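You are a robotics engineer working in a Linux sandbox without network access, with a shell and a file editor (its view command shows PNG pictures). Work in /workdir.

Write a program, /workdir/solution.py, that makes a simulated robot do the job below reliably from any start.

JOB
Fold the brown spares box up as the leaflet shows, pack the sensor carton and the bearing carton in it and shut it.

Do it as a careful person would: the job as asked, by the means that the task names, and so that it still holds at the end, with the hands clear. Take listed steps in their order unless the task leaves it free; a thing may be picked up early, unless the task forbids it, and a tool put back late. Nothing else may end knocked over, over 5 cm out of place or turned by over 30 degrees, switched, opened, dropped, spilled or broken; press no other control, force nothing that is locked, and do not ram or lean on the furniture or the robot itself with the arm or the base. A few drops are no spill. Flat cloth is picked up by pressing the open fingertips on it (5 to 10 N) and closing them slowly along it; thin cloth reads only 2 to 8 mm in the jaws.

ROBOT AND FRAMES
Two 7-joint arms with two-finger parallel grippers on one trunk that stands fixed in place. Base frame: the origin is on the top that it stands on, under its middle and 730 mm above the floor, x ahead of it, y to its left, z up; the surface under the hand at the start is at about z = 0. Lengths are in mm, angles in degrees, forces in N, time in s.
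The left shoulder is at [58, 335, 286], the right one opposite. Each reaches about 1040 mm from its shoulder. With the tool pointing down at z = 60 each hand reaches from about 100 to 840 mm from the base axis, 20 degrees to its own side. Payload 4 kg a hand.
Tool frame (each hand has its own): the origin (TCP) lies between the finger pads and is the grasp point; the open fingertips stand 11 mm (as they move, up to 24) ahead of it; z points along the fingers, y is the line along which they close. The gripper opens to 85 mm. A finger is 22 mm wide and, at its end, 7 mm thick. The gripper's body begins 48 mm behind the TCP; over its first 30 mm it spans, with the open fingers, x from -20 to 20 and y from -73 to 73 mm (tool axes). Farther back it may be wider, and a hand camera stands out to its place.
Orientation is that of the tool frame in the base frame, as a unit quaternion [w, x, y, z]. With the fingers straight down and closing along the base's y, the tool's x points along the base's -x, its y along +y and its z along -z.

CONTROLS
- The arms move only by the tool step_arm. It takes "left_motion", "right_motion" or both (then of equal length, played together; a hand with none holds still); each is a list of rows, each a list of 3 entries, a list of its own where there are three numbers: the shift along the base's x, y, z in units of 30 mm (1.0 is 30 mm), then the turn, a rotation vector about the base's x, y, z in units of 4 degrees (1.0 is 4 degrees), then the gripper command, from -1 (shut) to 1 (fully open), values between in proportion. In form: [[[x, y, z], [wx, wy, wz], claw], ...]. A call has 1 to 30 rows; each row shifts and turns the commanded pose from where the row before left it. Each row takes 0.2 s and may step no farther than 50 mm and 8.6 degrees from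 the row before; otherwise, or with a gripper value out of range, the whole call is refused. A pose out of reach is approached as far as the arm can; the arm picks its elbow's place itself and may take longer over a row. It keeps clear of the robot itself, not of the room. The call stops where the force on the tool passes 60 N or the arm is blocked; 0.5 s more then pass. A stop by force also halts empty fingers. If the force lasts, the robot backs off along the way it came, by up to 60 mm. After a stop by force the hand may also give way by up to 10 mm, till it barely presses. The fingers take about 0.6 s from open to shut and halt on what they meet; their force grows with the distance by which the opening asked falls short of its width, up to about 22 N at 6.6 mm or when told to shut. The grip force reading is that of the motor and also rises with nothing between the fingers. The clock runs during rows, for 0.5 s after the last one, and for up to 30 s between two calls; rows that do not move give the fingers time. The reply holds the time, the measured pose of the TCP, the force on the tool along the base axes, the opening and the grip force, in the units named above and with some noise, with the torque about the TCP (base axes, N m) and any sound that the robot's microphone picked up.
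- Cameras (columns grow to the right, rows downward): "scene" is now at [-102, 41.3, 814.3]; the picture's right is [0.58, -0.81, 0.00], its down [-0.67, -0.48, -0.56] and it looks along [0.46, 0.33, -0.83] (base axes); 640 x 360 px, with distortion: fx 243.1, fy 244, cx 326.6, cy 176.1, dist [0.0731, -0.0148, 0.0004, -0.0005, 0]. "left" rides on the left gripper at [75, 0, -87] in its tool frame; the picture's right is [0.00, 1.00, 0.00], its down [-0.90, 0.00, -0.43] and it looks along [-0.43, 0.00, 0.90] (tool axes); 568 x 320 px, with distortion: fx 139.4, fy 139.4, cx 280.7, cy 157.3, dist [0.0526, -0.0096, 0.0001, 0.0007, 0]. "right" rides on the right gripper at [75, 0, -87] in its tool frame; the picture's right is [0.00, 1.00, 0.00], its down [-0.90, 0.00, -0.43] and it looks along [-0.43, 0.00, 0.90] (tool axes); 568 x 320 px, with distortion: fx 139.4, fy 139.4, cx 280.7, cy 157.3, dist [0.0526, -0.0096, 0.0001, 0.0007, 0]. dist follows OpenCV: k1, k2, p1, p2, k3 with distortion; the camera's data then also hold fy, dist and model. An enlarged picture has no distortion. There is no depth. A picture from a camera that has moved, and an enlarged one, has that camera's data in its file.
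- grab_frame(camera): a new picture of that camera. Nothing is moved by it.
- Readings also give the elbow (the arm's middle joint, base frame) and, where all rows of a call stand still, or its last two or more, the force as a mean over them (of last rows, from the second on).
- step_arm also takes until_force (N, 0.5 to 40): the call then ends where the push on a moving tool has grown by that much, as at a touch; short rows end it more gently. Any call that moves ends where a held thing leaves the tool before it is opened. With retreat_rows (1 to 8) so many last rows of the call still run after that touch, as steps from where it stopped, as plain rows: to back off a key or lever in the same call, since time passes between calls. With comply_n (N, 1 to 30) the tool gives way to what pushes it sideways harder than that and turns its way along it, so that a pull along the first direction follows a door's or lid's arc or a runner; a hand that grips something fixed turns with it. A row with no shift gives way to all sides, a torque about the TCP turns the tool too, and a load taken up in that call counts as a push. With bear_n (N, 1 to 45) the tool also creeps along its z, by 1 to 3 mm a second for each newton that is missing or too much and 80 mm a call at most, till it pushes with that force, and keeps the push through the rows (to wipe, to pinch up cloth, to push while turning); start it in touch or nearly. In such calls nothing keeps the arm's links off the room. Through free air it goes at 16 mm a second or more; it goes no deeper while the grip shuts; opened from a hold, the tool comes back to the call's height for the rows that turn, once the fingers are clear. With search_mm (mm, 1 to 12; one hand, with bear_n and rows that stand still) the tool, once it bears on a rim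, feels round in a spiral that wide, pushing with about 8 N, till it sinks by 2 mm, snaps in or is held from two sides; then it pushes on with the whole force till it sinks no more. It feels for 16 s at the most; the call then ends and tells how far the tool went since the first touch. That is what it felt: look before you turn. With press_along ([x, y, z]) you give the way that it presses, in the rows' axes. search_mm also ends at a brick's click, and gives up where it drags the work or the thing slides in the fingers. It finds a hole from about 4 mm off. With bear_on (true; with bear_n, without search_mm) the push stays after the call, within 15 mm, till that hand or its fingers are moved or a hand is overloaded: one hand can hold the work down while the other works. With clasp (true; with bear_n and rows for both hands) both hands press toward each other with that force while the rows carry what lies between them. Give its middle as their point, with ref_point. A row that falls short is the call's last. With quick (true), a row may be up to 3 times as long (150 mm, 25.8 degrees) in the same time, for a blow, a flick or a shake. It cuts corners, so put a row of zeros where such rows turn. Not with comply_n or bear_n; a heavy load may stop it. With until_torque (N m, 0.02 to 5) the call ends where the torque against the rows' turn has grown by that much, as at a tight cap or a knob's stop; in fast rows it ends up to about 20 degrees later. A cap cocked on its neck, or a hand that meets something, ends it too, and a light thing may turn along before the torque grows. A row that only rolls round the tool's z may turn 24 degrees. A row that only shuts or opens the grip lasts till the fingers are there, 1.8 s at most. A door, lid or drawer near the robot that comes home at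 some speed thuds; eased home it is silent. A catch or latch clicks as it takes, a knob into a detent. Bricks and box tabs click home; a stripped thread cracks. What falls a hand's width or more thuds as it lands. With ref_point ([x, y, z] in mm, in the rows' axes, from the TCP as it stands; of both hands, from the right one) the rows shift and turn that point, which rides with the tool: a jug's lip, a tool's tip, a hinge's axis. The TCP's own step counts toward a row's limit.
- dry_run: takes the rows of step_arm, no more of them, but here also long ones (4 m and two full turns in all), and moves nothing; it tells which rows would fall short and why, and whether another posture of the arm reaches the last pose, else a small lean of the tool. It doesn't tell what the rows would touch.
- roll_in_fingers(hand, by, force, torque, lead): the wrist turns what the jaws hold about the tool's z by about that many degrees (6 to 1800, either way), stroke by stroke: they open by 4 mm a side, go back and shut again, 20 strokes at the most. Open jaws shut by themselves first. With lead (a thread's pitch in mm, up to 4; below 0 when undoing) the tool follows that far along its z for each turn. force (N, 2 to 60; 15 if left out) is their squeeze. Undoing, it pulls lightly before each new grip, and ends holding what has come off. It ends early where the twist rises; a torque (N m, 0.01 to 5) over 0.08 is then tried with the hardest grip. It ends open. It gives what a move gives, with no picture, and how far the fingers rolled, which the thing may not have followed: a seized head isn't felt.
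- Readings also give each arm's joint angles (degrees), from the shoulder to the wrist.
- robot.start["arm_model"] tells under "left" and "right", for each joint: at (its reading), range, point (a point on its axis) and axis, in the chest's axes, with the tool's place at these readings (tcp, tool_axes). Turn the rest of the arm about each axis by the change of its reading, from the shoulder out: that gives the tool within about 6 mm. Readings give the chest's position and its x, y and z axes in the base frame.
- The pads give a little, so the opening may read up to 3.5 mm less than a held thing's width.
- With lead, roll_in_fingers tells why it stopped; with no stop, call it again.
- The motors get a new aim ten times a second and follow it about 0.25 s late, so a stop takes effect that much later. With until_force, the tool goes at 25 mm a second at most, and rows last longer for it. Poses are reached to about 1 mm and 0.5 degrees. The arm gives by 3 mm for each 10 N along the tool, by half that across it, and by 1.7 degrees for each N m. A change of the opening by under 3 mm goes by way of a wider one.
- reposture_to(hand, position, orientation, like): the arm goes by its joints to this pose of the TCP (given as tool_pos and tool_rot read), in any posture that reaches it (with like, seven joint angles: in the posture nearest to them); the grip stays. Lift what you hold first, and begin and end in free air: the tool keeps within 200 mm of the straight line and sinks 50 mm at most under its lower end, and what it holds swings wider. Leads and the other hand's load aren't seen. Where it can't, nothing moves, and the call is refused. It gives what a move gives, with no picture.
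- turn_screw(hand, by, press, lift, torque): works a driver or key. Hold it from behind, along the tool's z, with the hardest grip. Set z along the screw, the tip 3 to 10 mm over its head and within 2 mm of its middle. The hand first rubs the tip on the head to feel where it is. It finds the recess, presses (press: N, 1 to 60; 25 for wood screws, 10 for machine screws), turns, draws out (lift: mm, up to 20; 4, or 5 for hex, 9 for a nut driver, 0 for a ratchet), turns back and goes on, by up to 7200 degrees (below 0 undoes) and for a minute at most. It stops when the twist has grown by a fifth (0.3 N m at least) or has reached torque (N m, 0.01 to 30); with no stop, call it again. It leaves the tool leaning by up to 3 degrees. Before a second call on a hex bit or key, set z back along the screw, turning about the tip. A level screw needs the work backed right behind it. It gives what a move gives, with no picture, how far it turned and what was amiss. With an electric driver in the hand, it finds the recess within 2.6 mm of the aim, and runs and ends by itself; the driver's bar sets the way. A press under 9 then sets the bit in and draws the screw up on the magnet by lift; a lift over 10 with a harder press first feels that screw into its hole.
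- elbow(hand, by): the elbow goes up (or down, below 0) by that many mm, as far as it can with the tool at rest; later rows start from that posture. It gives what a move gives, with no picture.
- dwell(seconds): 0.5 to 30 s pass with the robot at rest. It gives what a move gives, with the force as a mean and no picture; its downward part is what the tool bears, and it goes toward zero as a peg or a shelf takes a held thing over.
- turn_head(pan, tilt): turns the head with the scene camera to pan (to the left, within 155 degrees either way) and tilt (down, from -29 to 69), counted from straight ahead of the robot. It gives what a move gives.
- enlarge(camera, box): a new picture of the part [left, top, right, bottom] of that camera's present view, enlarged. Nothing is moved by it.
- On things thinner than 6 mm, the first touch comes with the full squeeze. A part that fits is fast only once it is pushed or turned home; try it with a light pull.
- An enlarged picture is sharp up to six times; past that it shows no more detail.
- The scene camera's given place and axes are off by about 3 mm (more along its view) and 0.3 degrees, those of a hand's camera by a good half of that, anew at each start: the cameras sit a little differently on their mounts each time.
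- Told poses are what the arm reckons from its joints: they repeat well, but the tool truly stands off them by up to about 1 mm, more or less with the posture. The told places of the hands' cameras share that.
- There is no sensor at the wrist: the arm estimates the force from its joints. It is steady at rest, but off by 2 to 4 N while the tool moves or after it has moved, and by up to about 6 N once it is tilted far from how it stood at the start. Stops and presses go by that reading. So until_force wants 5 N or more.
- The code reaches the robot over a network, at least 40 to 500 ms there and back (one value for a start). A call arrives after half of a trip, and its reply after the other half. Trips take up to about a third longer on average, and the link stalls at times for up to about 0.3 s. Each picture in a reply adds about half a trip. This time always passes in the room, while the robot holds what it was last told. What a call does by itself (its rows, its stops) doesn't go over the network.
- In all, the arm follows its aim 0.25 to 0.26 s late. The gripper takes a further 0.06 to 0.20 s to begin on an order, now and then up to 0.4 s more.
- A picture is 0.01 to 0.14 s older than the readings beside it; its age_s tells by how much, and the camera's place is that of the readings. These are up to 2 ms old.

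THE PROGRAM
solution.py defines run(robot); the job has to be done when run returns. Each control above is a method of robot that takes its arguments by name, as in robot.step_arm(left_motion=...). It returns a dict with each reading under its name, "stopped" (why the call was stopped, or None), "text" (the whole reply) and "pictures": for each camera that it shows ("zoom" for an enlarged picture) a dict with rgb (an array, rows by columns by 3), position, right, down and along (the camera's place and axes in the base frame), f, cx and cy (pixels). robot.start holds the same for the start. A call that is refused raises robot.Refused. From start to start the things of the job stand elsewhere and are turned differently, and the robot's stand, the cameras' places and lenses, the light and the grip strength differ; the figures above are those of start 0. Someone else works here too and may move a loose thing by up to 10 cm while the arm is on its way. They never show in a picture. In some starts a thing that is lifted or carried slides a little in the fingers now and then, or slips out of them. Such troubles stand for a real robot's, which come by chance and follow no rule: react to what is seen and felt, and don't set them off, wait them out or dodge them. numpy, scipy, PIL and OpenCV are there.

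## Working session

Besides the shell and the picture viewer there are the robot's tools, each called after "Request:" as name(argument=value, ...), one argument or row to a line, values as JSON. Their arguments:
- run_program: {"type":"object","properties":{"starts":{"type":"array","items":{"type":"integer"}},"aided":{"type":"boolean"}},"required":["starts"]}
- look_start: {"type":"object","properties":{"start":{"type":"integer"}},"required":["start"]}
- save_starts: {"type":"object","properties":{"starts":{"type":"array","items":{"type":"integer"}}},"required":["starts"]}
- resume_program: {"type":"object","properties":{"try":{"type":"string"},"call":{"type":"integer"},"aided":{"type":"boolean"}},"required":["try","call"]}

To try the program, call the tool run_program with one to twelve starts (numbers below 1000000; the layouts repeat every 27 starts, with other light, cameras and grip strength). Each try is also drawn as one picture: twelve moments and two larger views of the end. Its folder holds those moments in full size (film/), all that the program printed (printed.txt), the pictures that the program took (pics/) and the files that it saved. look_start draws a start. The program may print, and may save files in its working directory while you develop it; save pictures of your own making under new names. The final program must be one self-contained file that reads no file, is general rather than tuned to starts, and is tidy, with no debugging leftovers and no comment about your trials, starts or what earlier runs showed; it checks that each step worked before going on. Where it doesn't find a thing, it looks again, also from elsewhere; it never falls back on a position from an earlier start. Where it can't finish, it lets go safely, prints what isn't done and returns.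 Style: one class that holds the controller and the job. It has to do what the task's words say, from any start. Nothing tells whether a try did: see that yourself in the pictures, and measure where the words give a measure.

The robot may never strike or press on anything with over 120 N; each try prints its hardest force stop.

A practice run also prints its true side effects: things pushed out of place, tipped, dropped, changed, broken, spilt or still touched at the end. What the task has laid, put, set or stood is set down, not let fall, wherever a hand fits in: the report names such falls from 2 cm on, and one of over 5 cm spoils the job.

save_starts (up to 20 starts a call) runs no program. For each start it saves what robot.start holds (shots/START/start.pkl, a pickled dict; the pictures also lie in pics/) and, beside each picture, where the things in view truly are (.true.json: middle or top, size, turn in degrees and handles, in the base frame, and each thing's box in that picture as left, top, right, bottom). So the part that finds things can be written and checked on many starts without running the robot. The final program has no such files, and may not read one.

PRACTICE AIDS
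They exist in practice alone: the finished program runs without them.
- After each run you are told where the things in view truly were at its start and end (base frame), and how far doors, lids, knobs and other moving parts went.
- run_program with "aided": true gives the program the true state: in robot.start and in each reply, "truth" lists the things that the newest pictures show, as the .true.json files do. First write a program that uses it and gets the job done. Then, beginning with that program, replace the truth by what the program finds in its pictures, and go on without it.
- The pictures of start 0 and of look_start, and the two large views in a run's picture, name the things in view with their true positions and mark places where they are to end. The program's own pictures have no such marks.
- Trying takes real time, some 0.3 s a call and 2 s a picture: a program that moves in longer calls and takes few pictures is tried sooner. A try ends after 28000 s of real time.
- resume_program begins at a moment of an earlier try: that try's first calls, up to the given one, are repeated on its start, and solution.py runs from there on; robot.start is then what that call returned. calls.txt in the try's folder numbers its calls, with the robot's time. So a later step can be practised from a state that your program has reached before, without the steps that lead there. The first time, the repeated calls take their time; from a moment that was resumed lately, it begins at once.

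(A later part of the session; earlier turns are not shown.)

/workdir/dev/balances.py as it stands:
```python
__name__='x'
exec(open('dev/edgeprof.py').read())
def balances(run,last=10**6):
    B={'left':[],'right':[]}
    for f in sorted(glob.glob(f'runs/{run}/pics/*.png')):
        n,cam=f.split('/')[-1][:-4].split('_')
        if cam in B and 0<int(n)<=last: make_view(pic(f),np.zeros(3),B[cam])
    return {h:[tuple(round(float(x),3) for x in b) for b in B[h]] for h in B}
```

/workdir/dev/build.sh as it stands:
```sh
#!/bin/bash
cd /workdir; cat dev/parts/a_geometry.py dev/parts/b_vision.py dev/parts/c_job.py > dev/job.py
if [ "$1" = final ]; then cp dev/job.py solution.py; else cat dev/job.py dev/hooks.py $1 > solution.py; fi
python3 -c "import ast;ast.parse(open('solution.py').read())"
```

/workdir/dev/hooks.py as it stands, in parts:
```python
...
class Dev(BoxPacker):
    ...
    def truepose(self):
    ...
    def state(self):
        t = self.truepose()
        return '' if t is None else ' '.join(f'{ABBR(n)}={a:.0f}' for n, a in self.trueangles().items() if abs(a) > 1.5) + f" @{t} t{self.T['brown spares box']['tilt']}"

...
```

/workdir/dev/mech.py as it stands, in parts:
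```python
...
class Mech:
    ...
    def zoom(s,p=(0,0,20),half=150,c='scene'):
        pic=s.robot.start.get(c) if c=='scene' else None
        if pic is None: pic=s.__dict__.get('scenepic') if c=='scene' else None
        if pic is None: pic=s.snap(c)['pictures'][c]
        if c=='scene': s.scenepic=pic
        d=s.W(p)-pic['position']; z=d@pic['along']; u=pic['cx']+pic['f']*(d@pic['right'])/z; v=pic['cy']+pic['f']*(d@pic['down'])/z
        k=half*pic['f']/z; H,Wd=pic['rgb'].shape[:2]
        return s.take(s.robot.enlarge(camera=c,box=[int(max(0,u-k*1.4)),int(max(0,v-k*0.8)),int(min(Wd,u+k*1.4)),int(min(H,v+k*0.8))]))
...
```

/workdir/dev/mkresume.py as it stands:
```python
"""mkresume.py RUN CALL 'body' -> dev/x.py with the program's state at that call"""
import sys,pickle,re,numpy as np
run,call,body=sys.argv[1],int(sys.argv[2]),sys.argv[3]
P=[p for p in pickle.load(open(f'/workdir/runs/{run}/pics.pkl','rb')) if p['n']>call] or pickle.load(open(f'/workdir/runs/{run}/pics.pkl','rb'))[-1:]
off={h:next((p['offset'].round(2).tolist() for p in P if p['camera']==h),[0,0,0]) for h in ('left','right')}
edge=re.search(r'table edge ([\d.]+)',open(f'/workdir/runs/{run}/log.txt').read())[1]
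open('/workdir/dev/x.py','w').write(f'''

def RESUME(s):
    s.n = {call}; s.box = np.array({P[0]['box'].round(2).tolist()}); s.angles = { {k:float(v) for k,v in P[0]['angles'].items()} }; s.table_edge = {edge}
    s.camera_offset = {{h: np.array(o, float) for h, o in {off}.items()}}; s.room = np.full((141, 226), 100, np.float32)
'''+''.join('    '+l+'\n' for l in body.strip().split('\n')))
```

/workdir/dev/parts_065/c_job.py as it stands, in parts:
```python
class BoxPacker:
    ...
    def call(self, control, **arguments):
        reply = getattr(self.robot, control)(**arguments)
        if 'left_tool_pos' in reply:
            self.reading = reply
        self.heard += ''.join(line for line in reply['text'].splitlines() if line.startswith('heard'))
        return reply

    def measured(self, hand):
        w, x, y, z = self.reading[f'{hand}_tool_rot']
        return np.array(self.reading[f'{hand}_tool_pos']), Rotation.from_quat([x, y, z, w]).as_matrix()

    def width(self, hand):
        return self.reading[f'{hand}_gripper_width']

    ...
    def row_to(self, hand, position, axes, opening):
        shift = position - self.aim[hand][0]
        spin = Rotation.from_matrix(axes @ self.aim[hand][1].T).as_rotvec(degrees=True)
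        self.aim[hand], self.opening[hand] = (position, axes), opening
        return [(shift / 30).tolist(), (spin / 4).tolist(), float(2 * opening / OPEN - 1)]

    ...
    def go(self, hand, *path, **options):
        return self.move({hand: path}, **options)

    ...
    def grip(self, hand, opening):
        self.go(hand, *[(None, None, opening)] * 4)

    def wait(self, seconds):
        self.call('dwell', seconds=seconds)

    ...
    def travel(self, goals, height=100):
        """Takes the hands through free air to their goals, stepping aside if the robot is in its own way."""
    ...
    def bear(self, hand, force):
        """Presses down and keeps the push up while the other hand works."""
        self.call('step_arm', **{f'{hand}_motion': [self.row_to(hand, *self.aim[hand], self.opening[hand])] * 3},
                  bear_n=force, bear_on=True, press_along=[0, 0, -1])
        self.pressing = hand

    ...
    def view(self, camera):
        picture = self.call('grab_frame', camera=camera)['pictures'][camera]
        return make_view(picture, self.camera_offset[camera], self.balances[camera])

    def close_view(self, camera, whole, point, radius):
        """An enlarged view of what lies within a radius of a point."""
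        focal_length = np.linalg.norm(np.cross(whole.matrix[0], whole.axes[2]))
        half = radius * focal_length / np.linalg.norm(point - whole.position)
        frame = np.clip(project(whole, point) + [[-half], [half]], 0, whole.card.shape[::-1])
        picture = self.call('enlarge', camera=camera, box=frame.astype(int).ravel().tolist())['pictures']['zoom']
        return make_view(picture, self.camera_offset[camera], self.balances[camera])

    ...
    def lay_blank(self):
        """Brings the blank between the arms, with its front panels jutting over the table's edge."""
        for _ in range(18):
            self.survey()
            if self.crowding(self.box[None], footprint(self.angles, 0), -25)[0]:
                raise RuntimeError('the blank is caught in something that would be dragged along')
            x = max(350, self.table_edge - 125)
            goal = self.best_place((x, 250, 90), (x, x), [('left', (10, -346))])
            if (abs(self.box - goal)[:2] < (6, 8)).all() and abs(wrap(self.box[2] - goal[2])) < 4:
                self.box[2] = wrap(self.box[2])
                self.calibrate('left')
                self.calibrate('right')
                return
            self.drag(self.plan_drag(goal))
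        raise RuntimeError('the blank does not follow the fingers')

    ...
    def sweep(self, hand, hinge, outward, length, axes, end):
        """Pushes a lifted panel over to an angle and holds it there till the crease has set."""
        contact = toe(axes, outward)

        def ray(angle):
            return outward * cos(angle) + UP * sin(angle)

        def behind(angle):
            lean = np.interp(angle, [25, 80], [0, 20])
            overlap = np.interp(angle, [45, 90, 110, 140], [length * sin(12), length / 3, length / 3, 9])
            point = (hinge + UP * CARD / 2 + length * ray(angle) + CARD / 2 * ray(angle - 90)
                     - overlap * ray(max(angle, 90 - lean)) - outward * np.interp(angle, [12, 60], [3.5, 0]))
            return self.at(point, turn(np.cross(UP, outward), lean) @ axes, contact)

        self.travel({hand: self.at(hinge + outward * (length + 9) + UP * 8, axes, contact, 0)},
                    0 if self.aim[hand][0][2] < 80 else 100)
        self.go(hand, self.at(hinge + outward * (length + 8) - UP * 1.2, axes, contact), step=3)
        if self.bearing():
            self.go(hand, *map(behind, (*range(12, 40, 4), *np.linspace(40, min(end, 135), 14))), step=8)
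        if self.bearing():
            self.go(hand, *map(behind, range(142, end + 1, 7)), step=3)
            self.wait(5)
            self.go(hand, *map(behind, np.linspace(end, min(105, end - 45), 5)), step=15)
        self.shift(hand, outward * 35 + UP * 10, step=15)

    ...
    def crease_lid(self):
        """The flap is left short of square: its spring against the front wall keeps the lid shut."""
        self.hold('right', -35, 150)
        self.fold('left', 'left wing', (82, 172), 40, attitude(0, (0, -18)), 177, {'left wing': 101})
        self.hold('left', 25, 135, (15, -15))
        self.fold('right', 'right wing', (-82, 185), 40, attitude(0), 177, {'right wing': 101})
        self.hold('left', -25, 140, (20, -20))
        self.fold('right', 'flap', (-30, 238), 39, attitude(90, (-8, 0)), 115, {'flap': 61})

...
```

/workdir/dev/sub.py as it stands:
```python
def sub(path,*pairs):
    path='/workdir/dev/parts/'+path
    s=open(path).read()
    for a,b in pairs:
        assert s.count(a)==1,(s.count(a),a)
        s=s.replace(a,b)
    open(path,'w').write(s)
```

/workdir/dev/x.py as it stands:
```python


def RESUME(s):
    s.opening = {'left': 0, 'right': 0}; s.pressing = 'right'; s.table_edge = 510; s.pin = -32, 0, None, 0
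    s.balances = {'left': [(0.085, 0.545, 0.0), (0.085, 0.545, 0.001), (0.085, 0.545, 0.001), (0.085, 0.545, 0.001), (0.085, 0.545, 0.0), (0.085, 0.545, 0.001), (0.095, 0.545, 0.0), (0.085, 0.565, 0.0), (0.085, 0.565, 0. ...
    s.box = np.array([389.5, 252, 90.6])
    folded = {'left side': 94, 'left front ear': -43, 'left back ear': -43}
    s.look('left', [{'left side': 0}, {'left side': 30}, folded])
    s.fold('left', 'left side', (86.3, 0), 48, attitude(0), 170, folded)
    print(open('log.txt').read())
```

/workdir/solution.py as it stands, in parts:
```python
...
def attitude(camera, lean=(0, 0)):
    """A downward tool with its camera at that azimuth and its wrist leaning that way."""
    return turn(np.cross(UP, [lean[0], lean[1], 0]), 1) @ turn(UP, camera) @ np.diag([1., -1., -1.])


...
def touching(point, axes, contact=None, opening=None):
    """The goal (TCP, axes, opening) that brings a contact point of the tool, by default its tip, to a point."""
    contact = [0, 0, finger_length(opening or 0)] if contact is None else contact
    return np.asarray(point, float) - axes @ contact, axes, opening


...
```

```bash
cd /workdir && sed -n 58,100p runs/052_start70/log.txt | cut -c1-250; sed -n 1,400p dev/parts/b_vision.py | grep -n "^def \|^class " 
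```

```text
 151  255s hold left 32 -15 -> None l:F[-5.4 -0.8 28.6] w0.0 r:F[-0.8  0.6 -0.9] w0.0 | FW=89 WT=90 IW=89 LS=90 LFE=90 LBE=-42 RS=90 RFE=90 RBE=-40 @[400.4 255.8  91.7] t0
 157  270s    fit right err [-0.3  1.1 -0.1] share 0.99 {'RBE': 84} | FW=89 WT=90 IW=89 LS=90 LFE=90 LBE=-42 RS=90 RFE=90 RBE=81 @[400.8 255.8  91.9] t0
 157  270s fold_ear right back 14 . -> None l:F[-4.7  0.  28.8] w0.0 r:F[-0.3  0.3 -0.3] w0.0 | FW=89 WT=90 IW=89 LS=90 LFE=90 LBE=-42 RS=90 RFE=90 RBE=81 @[400.8 255.8  91.9] t0
 160  274s    fit left err [-0.8  0.4  0. ] share 0.97  | FW=89 WT=90 IW=89 LS=90 LFE=90 LBE=-42 RS=90 RFE=90 RBE=81 @[400.8 256.2  91.9] t0
 164  278s    fit left err [-1.   0.3 -0.1] share 0.97  | FW=89 WT=90 IW=89 LS=90 LFE=90 LBE=-42 RS=90 RFE=90 RBE=81 @[401.8 257.6  92. ] t0
 164  278s hold right -32 -15 -> None l:F[-1.2  1.5 -0.2] w0.0 r:F[-6.7 -9.8 26.4] w0.0 | FW=89 WT=90 IW=89 LS=90 LFE=90 LBE=-42 RS=90 RFE=90 RBE=81 @[401.8 257.6  92. ] t0
 170  293s    fit left err [-1.3  0.1 -0. ] share 0.99 {'LBE': 84} | FW=89 WT=90 IW=89 LS=90 LFE=90 LBE=86 RS=90 RFE=90 RBE=81 @[402.8 259.2  91.9] t0
 170  293s fold_ear left back 14 . -> None l:F[-0.7  0.1 -0.7] w0.0 r:F[-3.9 -6.9 26.9] w0.0 | FW=89 WT=90 IW=89 LS=90 LFE=90 LBE=86 RS=90 RFE=90 RBE=81 @[402.8 259.2  91.9] t0
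 172  294s    fit left err [-1.1  0.5  0. ] share 0.98  | FW=89 WT=90 IW=89 LS=90 LFE=90 LBE=86 RS=90 RFE=90 RBE=81 @[402.8 259.2  91.9] t0
 177  299s    fit left err [-1.   0.2 -0.1] share 0.97  | FW=89 WT=90 IW=89 LS=90 LFE=90 LBE=86 RS=90 RFE=90 RBE=81 @[402.8 259.2  91.9] t0
 177  299s hold right -35 150 -> None l:F[-0.7  0.6 -0.2] w0.0 r:F[-4.2 -9.1 27.2] w0.0 | FW=89 WT=90 IW=89 LS=90 LFE=90 LBE=86 RS=90 RFE=90 RBE=81 @[402.8 259.2  91.9] t0
 182  311s bite left . . 40 . -> 1.3413651620224982 l:F[-0.6  1.4 -0.8] w0.0 r:F[ -3.4 -10.   27.2] w0.0 | FW=89 WT=90 IW=89 LS=90 LFE=90 LBE=86 LW=14 RS=90 RFE=90 RBE=81 @[403.  259.2  91.9] t0
 189  328s sweep left . . 40 . 177 -> None l:F[0.4 0.5 1.7] w0.0 r:F[ -3.6 -11.1  28.3] w0.0 | FW=89 WT=90 IW=89 LS=90 LFE=90 LBE=86 LW=101 RS=90 RFE=90 RBE=81 @[403.2 259.4  92.1] t0
 191  331s    fit left err [-0.8  0.  -0. ] share 0.97 {'LW': 101} | FW=89 WT=90 IW=89 LS=90 LFE=90 LBE=86 LW=101 RS=90 RFE=90 RBE=81 @[403.2 259.4  92.1] t0
 191  331s fold left left wing . 40 . 177 . -> None l:F[ 0.   0.2 -0.1] w0.0 r:F[ -3.5 -11.   28.2] w0.0 | FW=89 WT=90 IW=89 LS=90 LFE=90 LBE=86 LW=101 RS=90 RFE=90 RBE=81 @[403.2 259.4  92.1] t0
 194  335s    fit right err [-0.5  1.1 -0.2] share 0.99  | FW=89 WT=90 IW=89 LS=90 LFE=90 LBE=86 LW=101 RS=90 RFE=90 RBE=81 @[403.4 259.6  92.2] t0
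 198  339s    fit right err [-0.3  1.5 -0.2] share 0.99  | FW=89 WT=90 IW=89 LS=90 LFE=90 LBE=86 LW=101 RS=90 RFE=90 RBE=81 @[403.4 259.6  92.2] t0
 198  339s hold left 25 135 . -> None l:F[ 0.2 -2.5 28.3] w0.0 r:F[-1.3 -0.4 -1.5] w0.0 | FW=89 WT=90 IW=89 LS=90 LFE=90 LBE=86 LW=101 RS=90 RFE=90 RBE=81 @[403.4 259.6  92.2] t0
 203  351s bite right . . 40 . -> 0.5594093278686358 l:F[-0.5 -0.3 28.1] w0.0 r:F[-0.7  0.9 -2.1] w0.0 | FW=89 WT=90 IW=89 LS=90 LFE=90 LBE=86 LW=101 RS=90 RFE=90 RBE=81 RW=10 @[402.8 259.4  91.9] t0
 210  369s sweep right . . 40 . 177 -> None l:F[-0.1  0.2 27.9] w0.0 r:F[-1.3 -0.5 -1.4] w0.0 | FW=89 WT=90 IW=89 LS=90 LFE=90 LBE=86 LW=101 RS=90 RFE=90 RBE=81 RW=101 @[402.8 259.6  91.7] t0
 212  371s    fit right err [-0.8  1.4 -0.3] share 0.98 {'RW': 101} | FW=89 WT=90 IW=89 LS=90 LFE=90 LBE=86 LW=101 RS=90 RFE=90 RBE=81 RW=101 @[402.8 259.6  91.7] t0
 212  371s fold right right wing . 40 . 177 . -> None l:F[-0.2  0.3 27.9] w0.0 r:F[-0.3 -0.1 -1.7] w0.0 | FW=89 WT=90 IW=89 LS=90 LFE=90 LBE=86 LW=101 RS=90 RFE=90 RBE=81 RW=101 @[402.8 259.6  91.7] t0
 214  372s    fit right err [-0.6  1.3 -0.2] share 0.99  | FW=89 WT=90 IW=89 LS=90 LFE=90 LBE=86 LW=101 RS=90 RFE=90 RBE=81 RW=101 @[402.8 259.6  91.7] t0
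 219  377s    fit right err [-0.9  1.4 -0.2] share 0.98  | FW=89 WT=90 IW=89 LS=90 LFE=90 LBE=86 LW=101 RS=90 RFE=90 RBE=81 RW=101 @[402.8 259.8  91.7] t0
 219  377s hold left -25 140 . -> None l:F[ 0.9  0.4 28.8] w0.0 r:F[ 0.8 -0.6 -2.6] w0.0 | FW=89 WT=90 IW=89 LS=90 LFE=90 LBE=86 LW=101 RS=90 RFE=90 RBE=81 RW=101 @[402.8 259.8  91.7] t0
 232  407s bite right . . 39 . -> -1.3604180700366442 l:F[ 2.   0.4 28.4] w0.0 r:F[ 0.5 -0.1 -0.6] w0.0 | FW=89 WT=90 IW=89 FLA=13 LS=90 LFE=90 LBE=86 LW=101 RS=90 RFE=90 RBE=81 RW=101 @[403.2 259.8  91.9] t0
 238  422s sweep right . . 39 . 115 -> None l:F[ 3.2  1.  28.7] w0.0 r:F[ 0.  -0.2 -3.1] w0.0 | FW=89 WT=90 IW=89 FLA=61 LS=90 LFE=90 LBE=86 LW=101 RS=90 RFE=90 RBE=81 RW=101 @[403.2 260.   91.9] t0
 239  423s    >> ['right hand out of reach, approached as far as the arm can: row 3 (row 3: the arm would meet the other arm; short by 10.0 mm and 0.0 degrees)']
 242  427s    fit right err [-0.8  1.2 -0.2] share 0.94 {'FLA': 61} | FW=89 WT=90 IW=89 FLA=61 LS=90 LFE=90 LBE=86 LW=101 RS=90 RFE=90 RBE=81 RW=101 @[403.2 260.   91.9] t0
 242  427s fold right flap . 39 . 115 . -> None l:F[ 3.   1.  29.1] w0.0 r:F[-0.9  1.1 -1.2] w0.0 | FW=89 WT=90 IW=89 FLA=61 LS=90 LFE=90 LBE=86 LW=101 RS=90 RFE=90 RBE=81 RW=101 @[403.2 260.   91.9] t0
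 242  427s best_place . . . 15 -> [386. 255. 105.] l:F[ 3.   1.  29.1] w0.0 r:F[-0.9  1.1 -1.2] w0.0 | FW=89 WT=90 IW=89 FLA=61 LS=90 LFE=90 LBE=86 LW=101 RS=90 RFE=90 RBE=81 RW=101 @[403.2 260.   91.9] t0
 244  429s    fit right err [-0.4  1.5 -0.2] share 0.99  | FW=89 WT=90 IW=89 FLA=61 LS=90 LFE=90 LBE=86 LW=101 RS=90 RFE=90 RBE=81 RW=101 @[403.2 260.   91.9] t0
 247  432s    fit left err [-1.   0.1  0. ] share 0.98  | FW=89 WT=90 IW=89 FLA=61 LS=90 LFE=90 LBE=86 LW=101 RS=90 RFE=90 RBE=81 RW=101 @[403.  260.2  91.9] t0
 249  436s pinch -> True l:F[0.1 0.5 1.7] w9.6 r:F[-0.5  0.5 -1.3] w0.0 | FW=90 WT=90 IW=90 FLA=61 LS=90 LFE=90 LBE=86 LW=101 RS=90 RFE=90 RBE=81 RW=101 @[401.2 260.   91.9] t0
 250  438s    moved brown spares box [401.0, 260.0, 2.0] [385.0, 256.0, 2.0] ['run', 'raise_back_wall']
 252  439s    fit right err [-0.6  1.2 -0.2] share 0.94  | FW=90 WT=90 IW=90 FLA=61 LS=90 LFE=90 LBE=86 LW=101 RS=90 RFE=90 RBE=81 RW=101 @[384.6 256.2 105. ] t0
 252  439s slide_to . -> None l:F[-0.3  1.8 -0.7] w9.6 r:F[-1.4  1.1 -1.4] w0.0 | FW=90 WT=90 IW=90 FLA=61 LS=90 LFE=90 LBE=86 LW=101 RS=90 RFE=90 RBE=81 RW=101 @[384.6 256.2 105. ] t0
 259  456s lift_lid -> None l:F[-0.5  0.2 -0.2] w9.6 r:F[ 1.1  0.5 -1.3] w30.0 | FW=90 WT=90 IW=91 BW=16 LID=-2 FLA=61 LS=90 LFE=90 LBE=86 LW=101 RS=89 RFE=90 RBE=81 RW=96 @[384.6 256.2 105. ] t0
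 261  460s    fit right err [-0.5  1.7  0. ] share 0.92 {'BW': 25} | FW=90 WT=90 IW=91 BW=16 LID=-2 FLA=61 LS=90 LFE=90 LBE=86 LW=101 RS=89 RFE=90 RBE=81 RW=96 @[384.6 256.2 105. ] t0
 268  489s    fit right err [-1.   2.   0.7] share 0.88 {'BW': 53} | FW=90 WT=90 IW=91 BW=45 FLA=61 LS=90 LFE=90 LBE=87 LW=101 RS=89 RFE=90 RBE=86 RW=96 @[384.6 256.2 105. ] t0
 270  495s raise_back_wall -> None l:F[ 0.5 -0.1  0.2] w30.4 r:F[0.4 0.4 0.7] w0.0 | FW=89 WT=89 IW=90 BW=45 FLA=61 LS=90 LFE=90 LBE=86 LW=101 RS=89 RFE=90 RBE=86 RW=96 @[384.6 256.4 105.1] t0
 272  497s    fit left err [-0.9  1.1 -0.8] share 0.98  | FW=89 WT=89 IW=90 BW=45 FLA=61 LS=90 LFE=90 LBE=86 LW=101 RS=89 RFE=90 RBE=86 RW=96 @[384.6 256.4 105.1] t0
 275  500s    carton sensor carton err [-1.1 -0. ] -0.2 true [383.0, 605.0, 10.0] 0 in box [337.  -89.3  10. ]
3:def project(view, points):
8:def back_project(view, pixels, height):
13:def sample(image, pixels):
18:def peak(values, width):
25:def make_view(picture, offset, balances):
55:def silhouette(view, pose, angles, scale=1):
63:def search_box(views, angles, area, yaws, step):
78:def edge_weights():
96:def all_corners(pose, angles):
100:def match_outline(view, pose, angles, span):
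126:def fit_box(views, pose, angles, play=0.01):
164:def find_table_edge(views):
178:def map_room(views, edge, cartons):
191:def has_label(view, top):
200:def find_carton(view, name, floor=0):
```

```bash
cd /workdir && python3 dev/mkresume.py 052_start70 177 "
s.opening = {'left': 0, 'right': 0}; s.pressing = 'right'; s.pin = (-35, 150, None, 0); s.box = np.array([402.8, 259.2, 91.9])
s.angles.update({'left wing': 0})
s.fold('left', 'left wing', (82, 172), 40, attitude(0, (0, -18)), 163, {'left wing': 96}); print(s.state())
s.hold('left', 25, 135, (15, -15))
s.fold('right', 'right wing', (-82, 185), 40, attitude(0), 177, {'right wing': 101})
s.hold('left', -25, 140, (20, -20))
s.fold('right', 'flap', (-30, 238), 39, attitude(90, (-8, 0)), 115, {'flap': 61})
s.raise_back_wall(); print(s.state())
s.shut()
" && python3 - <<'E'
import sys
sys.argv=['x']
exec(open('/workdir/dev/balances.py').read())
b=balances('052_start70',177)
s=open('/workdir/dev/x.py').read().replace("    s.opening =", f"    s.balances = {b}\n    s.opening =",1)
open('/workdir/dev/x.py','w').write(s)
E
dev/build.sh dev/x.py; cut -c1-200 dev/x.py
```

```text
def RESUME(s):
    s.n = 177; s.box = np.array([402.59, 258.23, 91.77]); s.angles = {'base': 0.0, 'front wall': 89.5, 'wall top': 86.0, 'inner wall': 94.0, 'back wall': 0.0, 'lid': 0.0, 'flap': 0.0, 'left side': 90.
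    s.camera_offset = {h: np.array(o, float) for h, o in {'left': [-1.04, -0.77, 0.68], 'right': [-2.1, -0.79, -2.96]}.items()}; s.room = np.full((141, 226), 100, np.float32)
    s.balances = {'left': [(0.105, 0.535, 0.013), (0.115, 0.535, 0.014), (0.115, 0.535, 0.014), (0.105, 0.545, 0.014), (0.105, 0.545, 0.013), (0.115, 0.535, 0.014), (0.115, 0.545, 0.014), (0.115, 0.54
    s.opening = {'left': 0, 'right': 0}; s.pressing = 'right'; s.pin = (-35, 150, None, 0); s.box = np.array([402.8, 259.2, 91.9])
    s.angles.update({'left wing': 0})
    s.fold('left', 'left wing', (82, 172), 40, attitude(0, (0, -18)), 163, {'left wing': 96}); print(s.state())
    s.hold('left', 25, 135, (15, -15))
    s.fold('right', 'right wing', (-82, 185), 40, attitude(0), 177, {'right wing': 101})
    s.hold('left', -25, 140, (20, -20))
    s.fold('right', 'flap', (-30, 238), 39, attitude(90, (-8, 0)), 115, {'flap': 61})
    s.raise_back_wall(); print(s.state())
    s.shut()
```

Request:
resume_program(
  try="052_start70",
  call=177,
  aided=true,
)

```text
start 70: the program ran to its end; ended at 553 s after 119 calls; force stops 0; side effects: none; picture: runs/067_start70/film.png
truly, at the start (base frame, mm): brown spares box middle [274.0, 430.0, 2.0], turned 97.0 degrees; sensor carton middle [383.0, 605.0, 10.0], turned 125.0 degrees; brown spares box inside top [273.0, 430.0, 3.0], turned 97.0 degrees; bearing carton middle [154.0, 602.0, 10.0], turned -9.0 degrees; orange t-shirt middle [265.0, -102.0, 13.0], its own corners (two of the hem, then the upper outer ends) [[434.0, 63.0, 16.0], [442.0, -277.0, 8.0], [223.0, -230.0, 1.0], [125.0, 86.0, 5.0]], the middle of its top edge [162.0, -194.0, 2.0], 55% lying open; grey plug middle [109.0, 782.0, 6.0], turned 90.0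 degrees; green plug middle [64.0, 791.0, 6.0], turned -90.0 degrees; yellow plug middle [154.0, 795.0, 6.0], turned -90.0 degrees; brown spares box right lid wing middle [86.0, 509.0, 2.0], turned to 0.0 degrees (shut 90.0, open 0.0); blue plug middle [199.0, 785.0, 6.0], turned -90.0 degrees; brown spares box right back ear middle [173.0, 529.0, 2.0], turned to 0.0 degrees (shut 90.0, open 0.0); brown spares box left front ear middle [379.0, 332.0, 2.0], turned to -0.0 degrees (shut 90.0, open 0.0); brown spares box left side middle [287.0, 321.0, 2.0], turned to 0.0 degrees (shut 90.0, open 0.0); brown spares box right side middle [262.0, 540.0, 2.0], turned to 0.0 degrees (shut 90.0, open 0.0); box leaflet middle [-131.0, 404.0, 133.0], turned 89.0 degrees; brown spares box lid middle [100.0, 410.0, 2.0], turned to -0.0 degrees (shut 90.0, open 0.0)
truly, at the end (base frame, mm): brown spares box middle [393.0, 256.0, 2.0], turned 105.0 degrees; sensor carton middle [383.0, 605.0, 10.0], turned 125.0 degrees; brown spares box inside top [391.0, 256.0, 3.0], turned 105.0 degrees; bearing carton middle [154.0, 602.0, 10.0], turned -9.0 degrees; brown spares box right lid wing middle [367.0, 333.0, 31.0], turned to 93.2 degrees (shut 90.0, open 0.0); brown spares box right side middle [370.0, 340.0, 25.0], turned to 90.0 degrees (shut 90.0, open 0.0); brown spares box lid middle [386.0, 254.0, 49.0], turned to 92.6 degrees (shut 90.0, open 0.0); brown spares box back wall middle [327.0, 239.0, 25.0], turned to 87.3 degrees (shut 90.0, open 0.0); brown spares box wall top middle [454.0, 273.0, 49.0], turned to 88.0 degrees (shut 90.0, open 0.0); brown spares box lid flap middle [446.0, 271.0, 30.0], turned to 87.0 degrees (shut 90.0, open 0.0); brown spares box inner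 wall middle [450.0, 272.0, 26.0], turned to 91.1 degrees (shut 90.0, open 0.0); brown spares box front wall middle [457.0, 274.0, 25.0], turned to 89.4 degrees (shut 90.0, open 0.0); brown spares box left lid wing middle [409.0, 178.0, 31.0], turned to 96.6 degrees (shut 90.0, open 0.0); brown spares box left side middle [415.0, 172.0, 25.0], turned to 89.2 degrees (shut 90.0, open 0.0); orange t-shirt middle [265.0, -102.0, 13.0], its own corners (two of the hem, then the upper outer ends) [[434.0, 63.0, 16.0], [442.0, -277.0, 8.0], [223.0, -230.0, 1.0], [125.0, 86.0, 5.0]], the middle of its top edge [162.0, -194.0, 2.0], 55% lying open; blue plug middle [199.0, 785.0, 6.0], turned -90.0 degrees
truly, parts that move: brown spares box right lid wing turns from 90 (shut) to 0 (open) degrees: 0 at the start, 0 to 159.7 on the way, 93.2 at the end; brown spares box right back ear turns from 90 (shut) to 0 (open) degrees: 0 at the start, -75.7 to 149.9 on the way, 89.4 at the end; brown spares box left front ear turns from 90 (shut) to 0 (open) degrees: -0 at the start, -73.3 to 144.7 on the way, 89.6 at the end; brown spares box left side turns from 90 (shut) to 0 (open) degrees: 0 at the start, -0.1 to 159.2 on the way, 89.2 at the end; brown spares box right side turns from 90 (shut) to 0 (open) degrees: 0 at the start, 0 to 159.9 on the way, 90 at the end; brown spares box lid turns from 90 (shut) to 0 (open) degrees: -0 at the start, -1.8 to 92.6 on the way, 92.6 at the end; brown spares box front wall turns from 90 (shut) to 0 (open) degrees: -0 at the start, -0.1 to 90.6 on the way, 89.4 at the end; brown spares box wall top turns from 90 (shut) to 0 (open) degrees: -0 at the start, -0.9 to 98.7 on the way, 88 at the end
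FW=89 WT=90 IW=89 LS=90 LFE=90 LBE=86 LW=94 RS=90 RFE=90 RBE=81 @[403.2 259.8  91.9] t0
FW=89 WT=88 IW=91 BW=42 FLA=62 LS=90 LFE=90 LBE=86 LW=93 RS=89 RFE=90 RBE=85 RW=97 @[385.  255.6 105. ] t0
END 552.9 FW=89 WT=88 IW=91 BW=87 LID=93 FLA=87 LS=90 LFE=90 LBE=89 LW=93 RS=89 RFE=90 RBE=89 RW=97 @[392.6 256.4 105.1] t0
```

```bash
cd /workdir && python3 - <<'E'
exec(open('dev/sub.py').read())
sub('c_job.py',
 ("self.go(hand, *map(behind, range(142, end + 1, 7)), step=3)","self.go(hand, *map(behind, reversed(range(end, 135, -7))), step=3)"),
 ("attitude(0, (0, -18)), 177, {'left wing': 101})","attitude(0, (0, -18)), 167, {'left wing': 96})"))
E
sed -n '/^def RESUME/,$p' runs/044_start15/solution.py | cut -c1-260
cat > dev/x.py <<'E'


def RESUME(s):
    def shot(tag, pic=False):
        if pic: v = s.view('right'); s.close_view('right', v, np.array([450., 95, 0]), 110)
        print(tag, 'F', s.reading['right_force'], s.reading['left_force'], 'w', s.width('right'), s.state(), s.T['orange t-shirt']['centre'])
    s.box = s.truepose()
    s.travel({'left': touching([478, 160, 12], attitude(0, (0, 25)), opening=0), 'right': touching([440, 40, 140], attitude(0), opening=40)}, 150)
    s.bear('left', 45); shot('pinned', True)
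    ax = attitude(90, (0, -25))
    ax = attitude(-90, (0, -20))
    s.travel({'right': touching([468, 106, 25], ax, opening=44)}, 60)
    s.call('step_arm', right_motion=[s.row_to('right', *s.aim['right'], 44)] * 6, bear_n=8, press_along=[0, 0, -1])
    s.aim['right'] = s.measured('right'); shot('down')
    s.call('step_arm', right_motion=[s.row_to('right', *s.aim['right'], o) for o in np.linspace(44, 0, 14)], bear_n=8, press_along=[0, 0, -1])
    s.aim['right'] = s.measured('right'); shot('shut')
    for i, d in enumerate(((0, 0, 10), (-5, -8, 5), (-5, -8, 3), (-5, -8, 0), (-5, -8, 0), (-5, -8, 0), (-5, -8, 0), (-5, -8, 0), (-5, -8, 0), (-5, -8, 0), (-5, -8, 0), (-5, -8, 0))):
        s.go('right', (s.aim['right'][0] + d, None, None), step=3); s.wait(1); shot(d, i % 3 == 2)
    s.grip('right', 40); s.travel({'right': touching([440, 40, 140], attitude(0), opening=40)}, 100); shot('after', True)
E
dev/build.sh dev/x.py
```

```text
def RESUME(s):
    def shot(tag):
        v = s.view('right'); s.close_view('right', v, place(s.box, [30, 250, 0]), 110)
        print(tag, 'F', s.reading['right_force'], 'w', s.width('right'), s.state(), s.T['orange t-shirt']['centre'], s.T[TRUE['flap']]['centre'])
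    s.survey()
    p = place(s.box, [10, 170, 14]); q = np.array([425., 45, 35])
    s.travel({'left': touching(p, attitude(0, (0, 30)), opening=0), 'right': touching(q, attitude(0, (0, -10)), opening=50)})
    s.bear('left', 30); shot('before')
    s.call('step_arm', right_motion=[[[0, 0, 0], [0, 0, 0], 2 * 50 / 85 - 1]] * 8, bear_n=8)
    s.call('step_arm', right_motion=[[[0, 0, 0], [0, 0, 0], 2 * o / 85 - 1] for o in (*np.linspace(50, 0, 14), 0, 0)], bear_n=8)
    s.aim['right'] = s.measured('right'); s.opening['right'] = 0
    for d in ((0, 0, 25), (0, -20, 15), (0, -20, 0), (0, -20, 0), (0, -20, 0)):
        s.go('right', (s.aim['right'][0] + d, None, None), step=5); shot(d)
```

Request:
run_program(
  starts=[15],
  aided=true,
)

```text
start 15: the program ran to its end; ended at 64 s after 43 calls; force stops 0; side effects: spares lid is still touched; picture: runs/068_start15/film.png
truly, at the start (base frame, mm): brown spares box middle [353.0, 336.0, 2.0], turned -157.0 degrees; sensor carton middle [363.0, 630.0, 10.0], turned 30.0 degrees; brown spares box inside top [354.0, 335.0, 3.0], turned -157.0 degrees; bearing carton middle [222.0, 619.0, 10.0], turned -157.0 degrees; orange t-shirt middle [315.0, -52.0, 13.0], its own corners (two of the hem, then the upper outer ends) [[484.0, 114.0, 16.0], [492.0, -227.0, 8.0], [273.0, -180.0, 1.0], [175.0, 136.0, 5.0]], the middle of its top edge [212.0, -144.0, 2.0], 55% lying open; yellow plug middle [204.0, 845.0, 6.0], turned -90.0 degrees; blue plug middle [249.0, 835.0, 6.0], turned -90.0 degrees; grey plug middle [159.0, 832.0, 6.0], turned 90.0 degrees; brown spares box lid flap middle [452.0, 100.0, 4.0], turned to -0.0 degrees (shut 90.0, open 0.0); brown spares box right lid wing middle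 [330.0, 133.0, 3.0], turned to 0.0 degrees (shut 90.0, open 0.0); green plug middle [114.0, 841.0, 6.0], turned -90.0 degrees; brown spares box lid middle [421.0, 175.0, 3.0], turned to 0.3 degrees (shut 90.0, open 0.0); brown spares box right back ear middle [286.0, 211.0, 2.0], turned to -0.0 degrees (shut 90.0, open 0.0); brown spares box back wall middle [388.0, 253.0, 2.0], turned to 0.5 degrees (shut 90.0, open 0.0); brown spares box left lid wing middle [514.0, 210.0, 3.0], turned to -0.0 degrees (shut 90.0, open 0.0); brown spares box left back ear middle [489.0, 296.0, 2.0], turned to -0.0 degrees (shut 90.0, open 0.0)
truly, at the end (base frame, mm): brown spares box middle [323.0, 298.0, 3.0], turned -146.0 degrees; sensor carton middle [363.0, 630.0, 10.0], turned 30.0 degrees; brown spares box inside top [324.0, 297.0, 4.0], turned -146.0 degrees; bearing carton middle [222.0, 619.0, 10.0], turned -157.0 degrees; brown spares box left lid wing middle [505.0, 206.0, 2.0], turned to 2.1 degrees (shut 90.0, open 0.0); brown spares box lid middle [421.0, 153.0, 3.0], turned to 0.1 degrees (shut 90.0, open 0.0); brown spares box lid flap middle [466.0, 86.0, 3.0], turned to 2.4 degrees (shut 90.0, open 0.0); brown spares box back wall middle [373.0, 224.0, 3.0], turned to -0.2 degrees (shut 90.0, open 0.0); brown spares box left back ear middle [464.0, 286.0, 2.0], turned to 0.0 degrees (shut 90.0, open 0.0); brown spares box right lid wing middle [340.0, 95.0, 5.0], turned to 1.3 degrees (shut 90.0, open 0.0); brown spares box right back ear middle [282.0, 162.0, 5.0], turned to -0.0 degrees (shut 90.0, open 0.0); orange t-shirt middle [317.0, -52.0, 14.0], its own corners (two of the hem, then the upper outer ends) [[456.0, 53.0, 27.0], [501.0, -221.0, 8.0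], [273.0, -180.0, 1.0], [186.0, 141.0, 5.0]], the middle of its top edge [212.0, -144.0, 2.0], 53% lying open; brown spares box left side middle [414.0, 360.0, 2.0], turned to 1.4 degrees (shut 90.0, open 0.0); brown spares box right side middle [232.0, 237.0, 5.0], turned to -0.0 degrees (shut 90.0, open 0.0); brown spares box front wall middle [272.0, 373.0, 3.0], turned to -0.0 degrees (shut 90.0, open 0.0); brown spares box left front ear middle [362.0, 436.0, 2.0], turned to 0.0 degrees (shut 90.0, open 0.0)
truly, parts that move: brown spares box lid flap turns from 90 (shut) to 0 (open) degrees: -0 at the start, -1.2 to 2.4 on the way, 2.4 at the end; brown spares box right lid wing turns from 90 (shut) to 0 (open) degrees: 0 at the start, 0 to 1.4 on the way, 1.3 at the end; brown spares box lid turns from 90 (shut) to 0 (open) degrees: 0.3 at the start, 0 to 0.3 on the way, 0.1 at the end; brown spares box right back ear turns from 90 (shut) to 0 (open) degrees: -0 at the start, -0 to -0 on the way, -0 at the end; brown spares box back wall turns from 90 (shut) to 0 (open) degrees: 0.5 at the start, -0.3 to 0.5 on the way, -0.2 at the end; brown spares box left lid wing turns from 90 (shut) to 0 (open) degrees: -0 at the start, -0 to 2.5 on the way, 2.1 at the end; brown spares box left back ear turns from 90 (shut) to 0 (open) degrees: -0 at the start, -0 to -0 on the way, 0 at the end; brown spares box left side turns from 90 (shut) to 0 (open) degrees: 0 at the start, 0 to 2.2 on the way, 1.4 at the end
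pinned F [1.3, -0.9, 0.7] [-4.9, 2.6, 22.2] w 40.1 FLA=2 @[ 353.   336.4 -157.2] t0 [315.0, -52.0, 13.0]
down F [1.3, -0.9, 2.6] [-9.2, 4.7, 43.5] w 44.5  @[ 353.   335.6 -157.2] t1 [315.0, -50.0, 13.0]
shut F [-3.2, -1.2, 8.0] [-8.9, 4.6, 42.7] w 4.4  @[ 353.   335.4 -157.2] t1 [316.0, -48.0, 13.0]
(0, 0, 10) F [-1.5, -1.6, 0.7] [-7.0, 2.8, 42.6] w 4.4 FLA=2 @[ 352.   333.  -156.1] t0 [316.0, -48.0, 13.0]
(-5, -8, 5) F [0.1, 1.7, -1.5] [-5.6, 2.3, 42.9] w 4.4  @[ 351.8  332.4 -155.7] t1 [316.0, -49.0, 13.0]
(-5, -8, 3) F [0.2, -0.3, 0.2] [-5.4, 2.4, 42.4] w 4.1  @[ 351.6  332.  -155.6] t1 [316.0, -49.0, 13.0]
(-5, -8, 0) F [-0.7, 0.9, 0.5] [-6.3, 2.8, 44.3] w 4.1  @[ 351.6  331.8 -155.5] t1 [316.0, -49.0, 13.0]
(-5, -8, 0) F [0.9, 0.2, 0.2] [-6.3, 2.6, 44.5] w 4.1  @[ 351.6  331.8 -155.4] t1 [315.0, -50.0, 13.0]
(-5, -8, 0) F [0.1, 2.4, 0.2] [-5.7, 2.4, 44.2] w 4.1  @[ 351.4  331.2 -155.4] t1 [315.0, -50.0, 13.0]
(-5, -8, 0) F [1.3, 4.7, 0.8] [-5.3, 2.4, 44.0] w 4.1  @[ 351.2  331.2 -155.3] t1 [315.0, -50.0, 13.0]
(-5, -8, 0) F [2.1, 9.8, -0.7] [-4.9, 1.6, 44.1] w 4.1  @[ 350.4  330.2 -154.9] t1 [315.0, -50.0, 13.0]
(-5, -8, 0) F [4.8, 14.2, -2.0] [-3.7, -1.6, 43.6] w 4.1  @[ 346.2  324.4 -153.4] t1 [315.0, -51.0, 13.0]
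(-5, -8, 0) F [6.1, 16.2, -2.0] [-2.3, -6.7, 43.1] w 4.1 RW=2 @[ 338.4  314.2 -150.7] t2 [315.0, -52.0, 13.0]
(-5, -8, 0) F [9.0, 21.8, -4.6] [-0.9, -11.4, 42.8] w 4.1 RS=2 RW=2 @[ 330.2  304.  -147.8] t2 [315.0, -52.0, 13.0]
(-5, -8, 0) F [11.1, 26.3, -6.7] [-3.1, -17.2, 43.5] w 4.1 RS=2 RW=2 @[ 321.4  293.2 -145.8] t2 [316.0, -54.0, 13.0]
after F [1.8, -1.7, 0.8] [-4.5, -12.5, 44.3] w 40.1 FLA=2 RW=2 @[ 323.   298.2 -146. ] t1 [317.0, -52.0, 14.0]
END 63.3 FLA=2 RW=2 @[ 323.   298.2 -146. ] t1
```

```bash
cd /workdir && python3 - <<'E'
import cv2,numpy as np,glob
fs=sorted(glob.glob('runs/068_start15/pics/*zoom.png'))
ims=[cv2.imread(f) for f in fs][:6]
print(fs)
cv2.imwrite('/tmp/m.png',np.vstack([np.hstack(ims[i:i+2]) for i in (0,2,4)]))
E
```

```text
['runs/068_start15/pics/005_zoom.png', 'runs/068_start15/pics/019_zoom.png', 'runs/068_start15/pics/029_zoom.png', 'runs/068_start15/pics/039_zoom.png', 'runs/068_start15/pics/048_zoom.png', 'runs/068_start15/pics/054_zoom.png']
```

View /tmp/m.png

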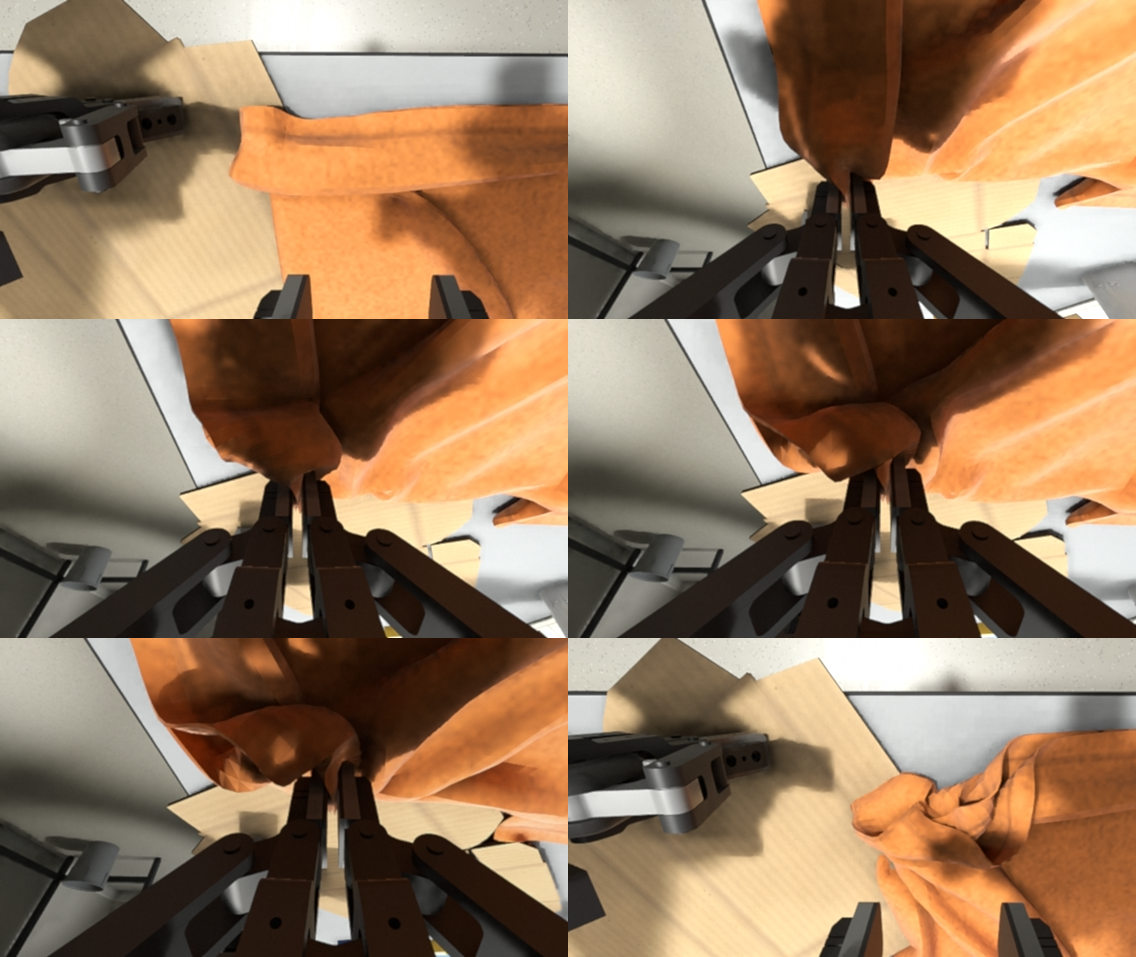

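```bash
cd /workdir && python3 - <<'E'
exec(open('dev/sub.py').read())
sub('c_job.py',("'the blank is caught in something that would be dragged along'","'something lies over the blank and would be dragged along'"))
E
dev/build.sh final && cp solution.py dev/solution_069.py && cp -r dev/parts dev/parts_069 && diff dev/solution_065.py solution.py; python3 -m pyflakes solution.py 2>&1 | head
```

```text
740c740
<                 raise RuntimeError('the blank is caught in something that would be dragged along')
---
>                 raise RuntimeError('something lies over the blank and would be dragged along')
846c846
<             self.go(hand, *map(behind, range(142, end + 1, 7)), step=3)
---
>             self.go(hand, *map(behind, reversed(range(end, 135, -7))), step=3)
975c975
<         self.fold('left', 'left wing', (82, 172), 40, attitude(0, (0, -18)), 177, {'left wing': 101})
---
>         self.fold('left', 'left wing', (82, 172), 40, attitude(0, (0, -18)), 167, {'left wing': 96})
python3.13: No module named pyflakes
```

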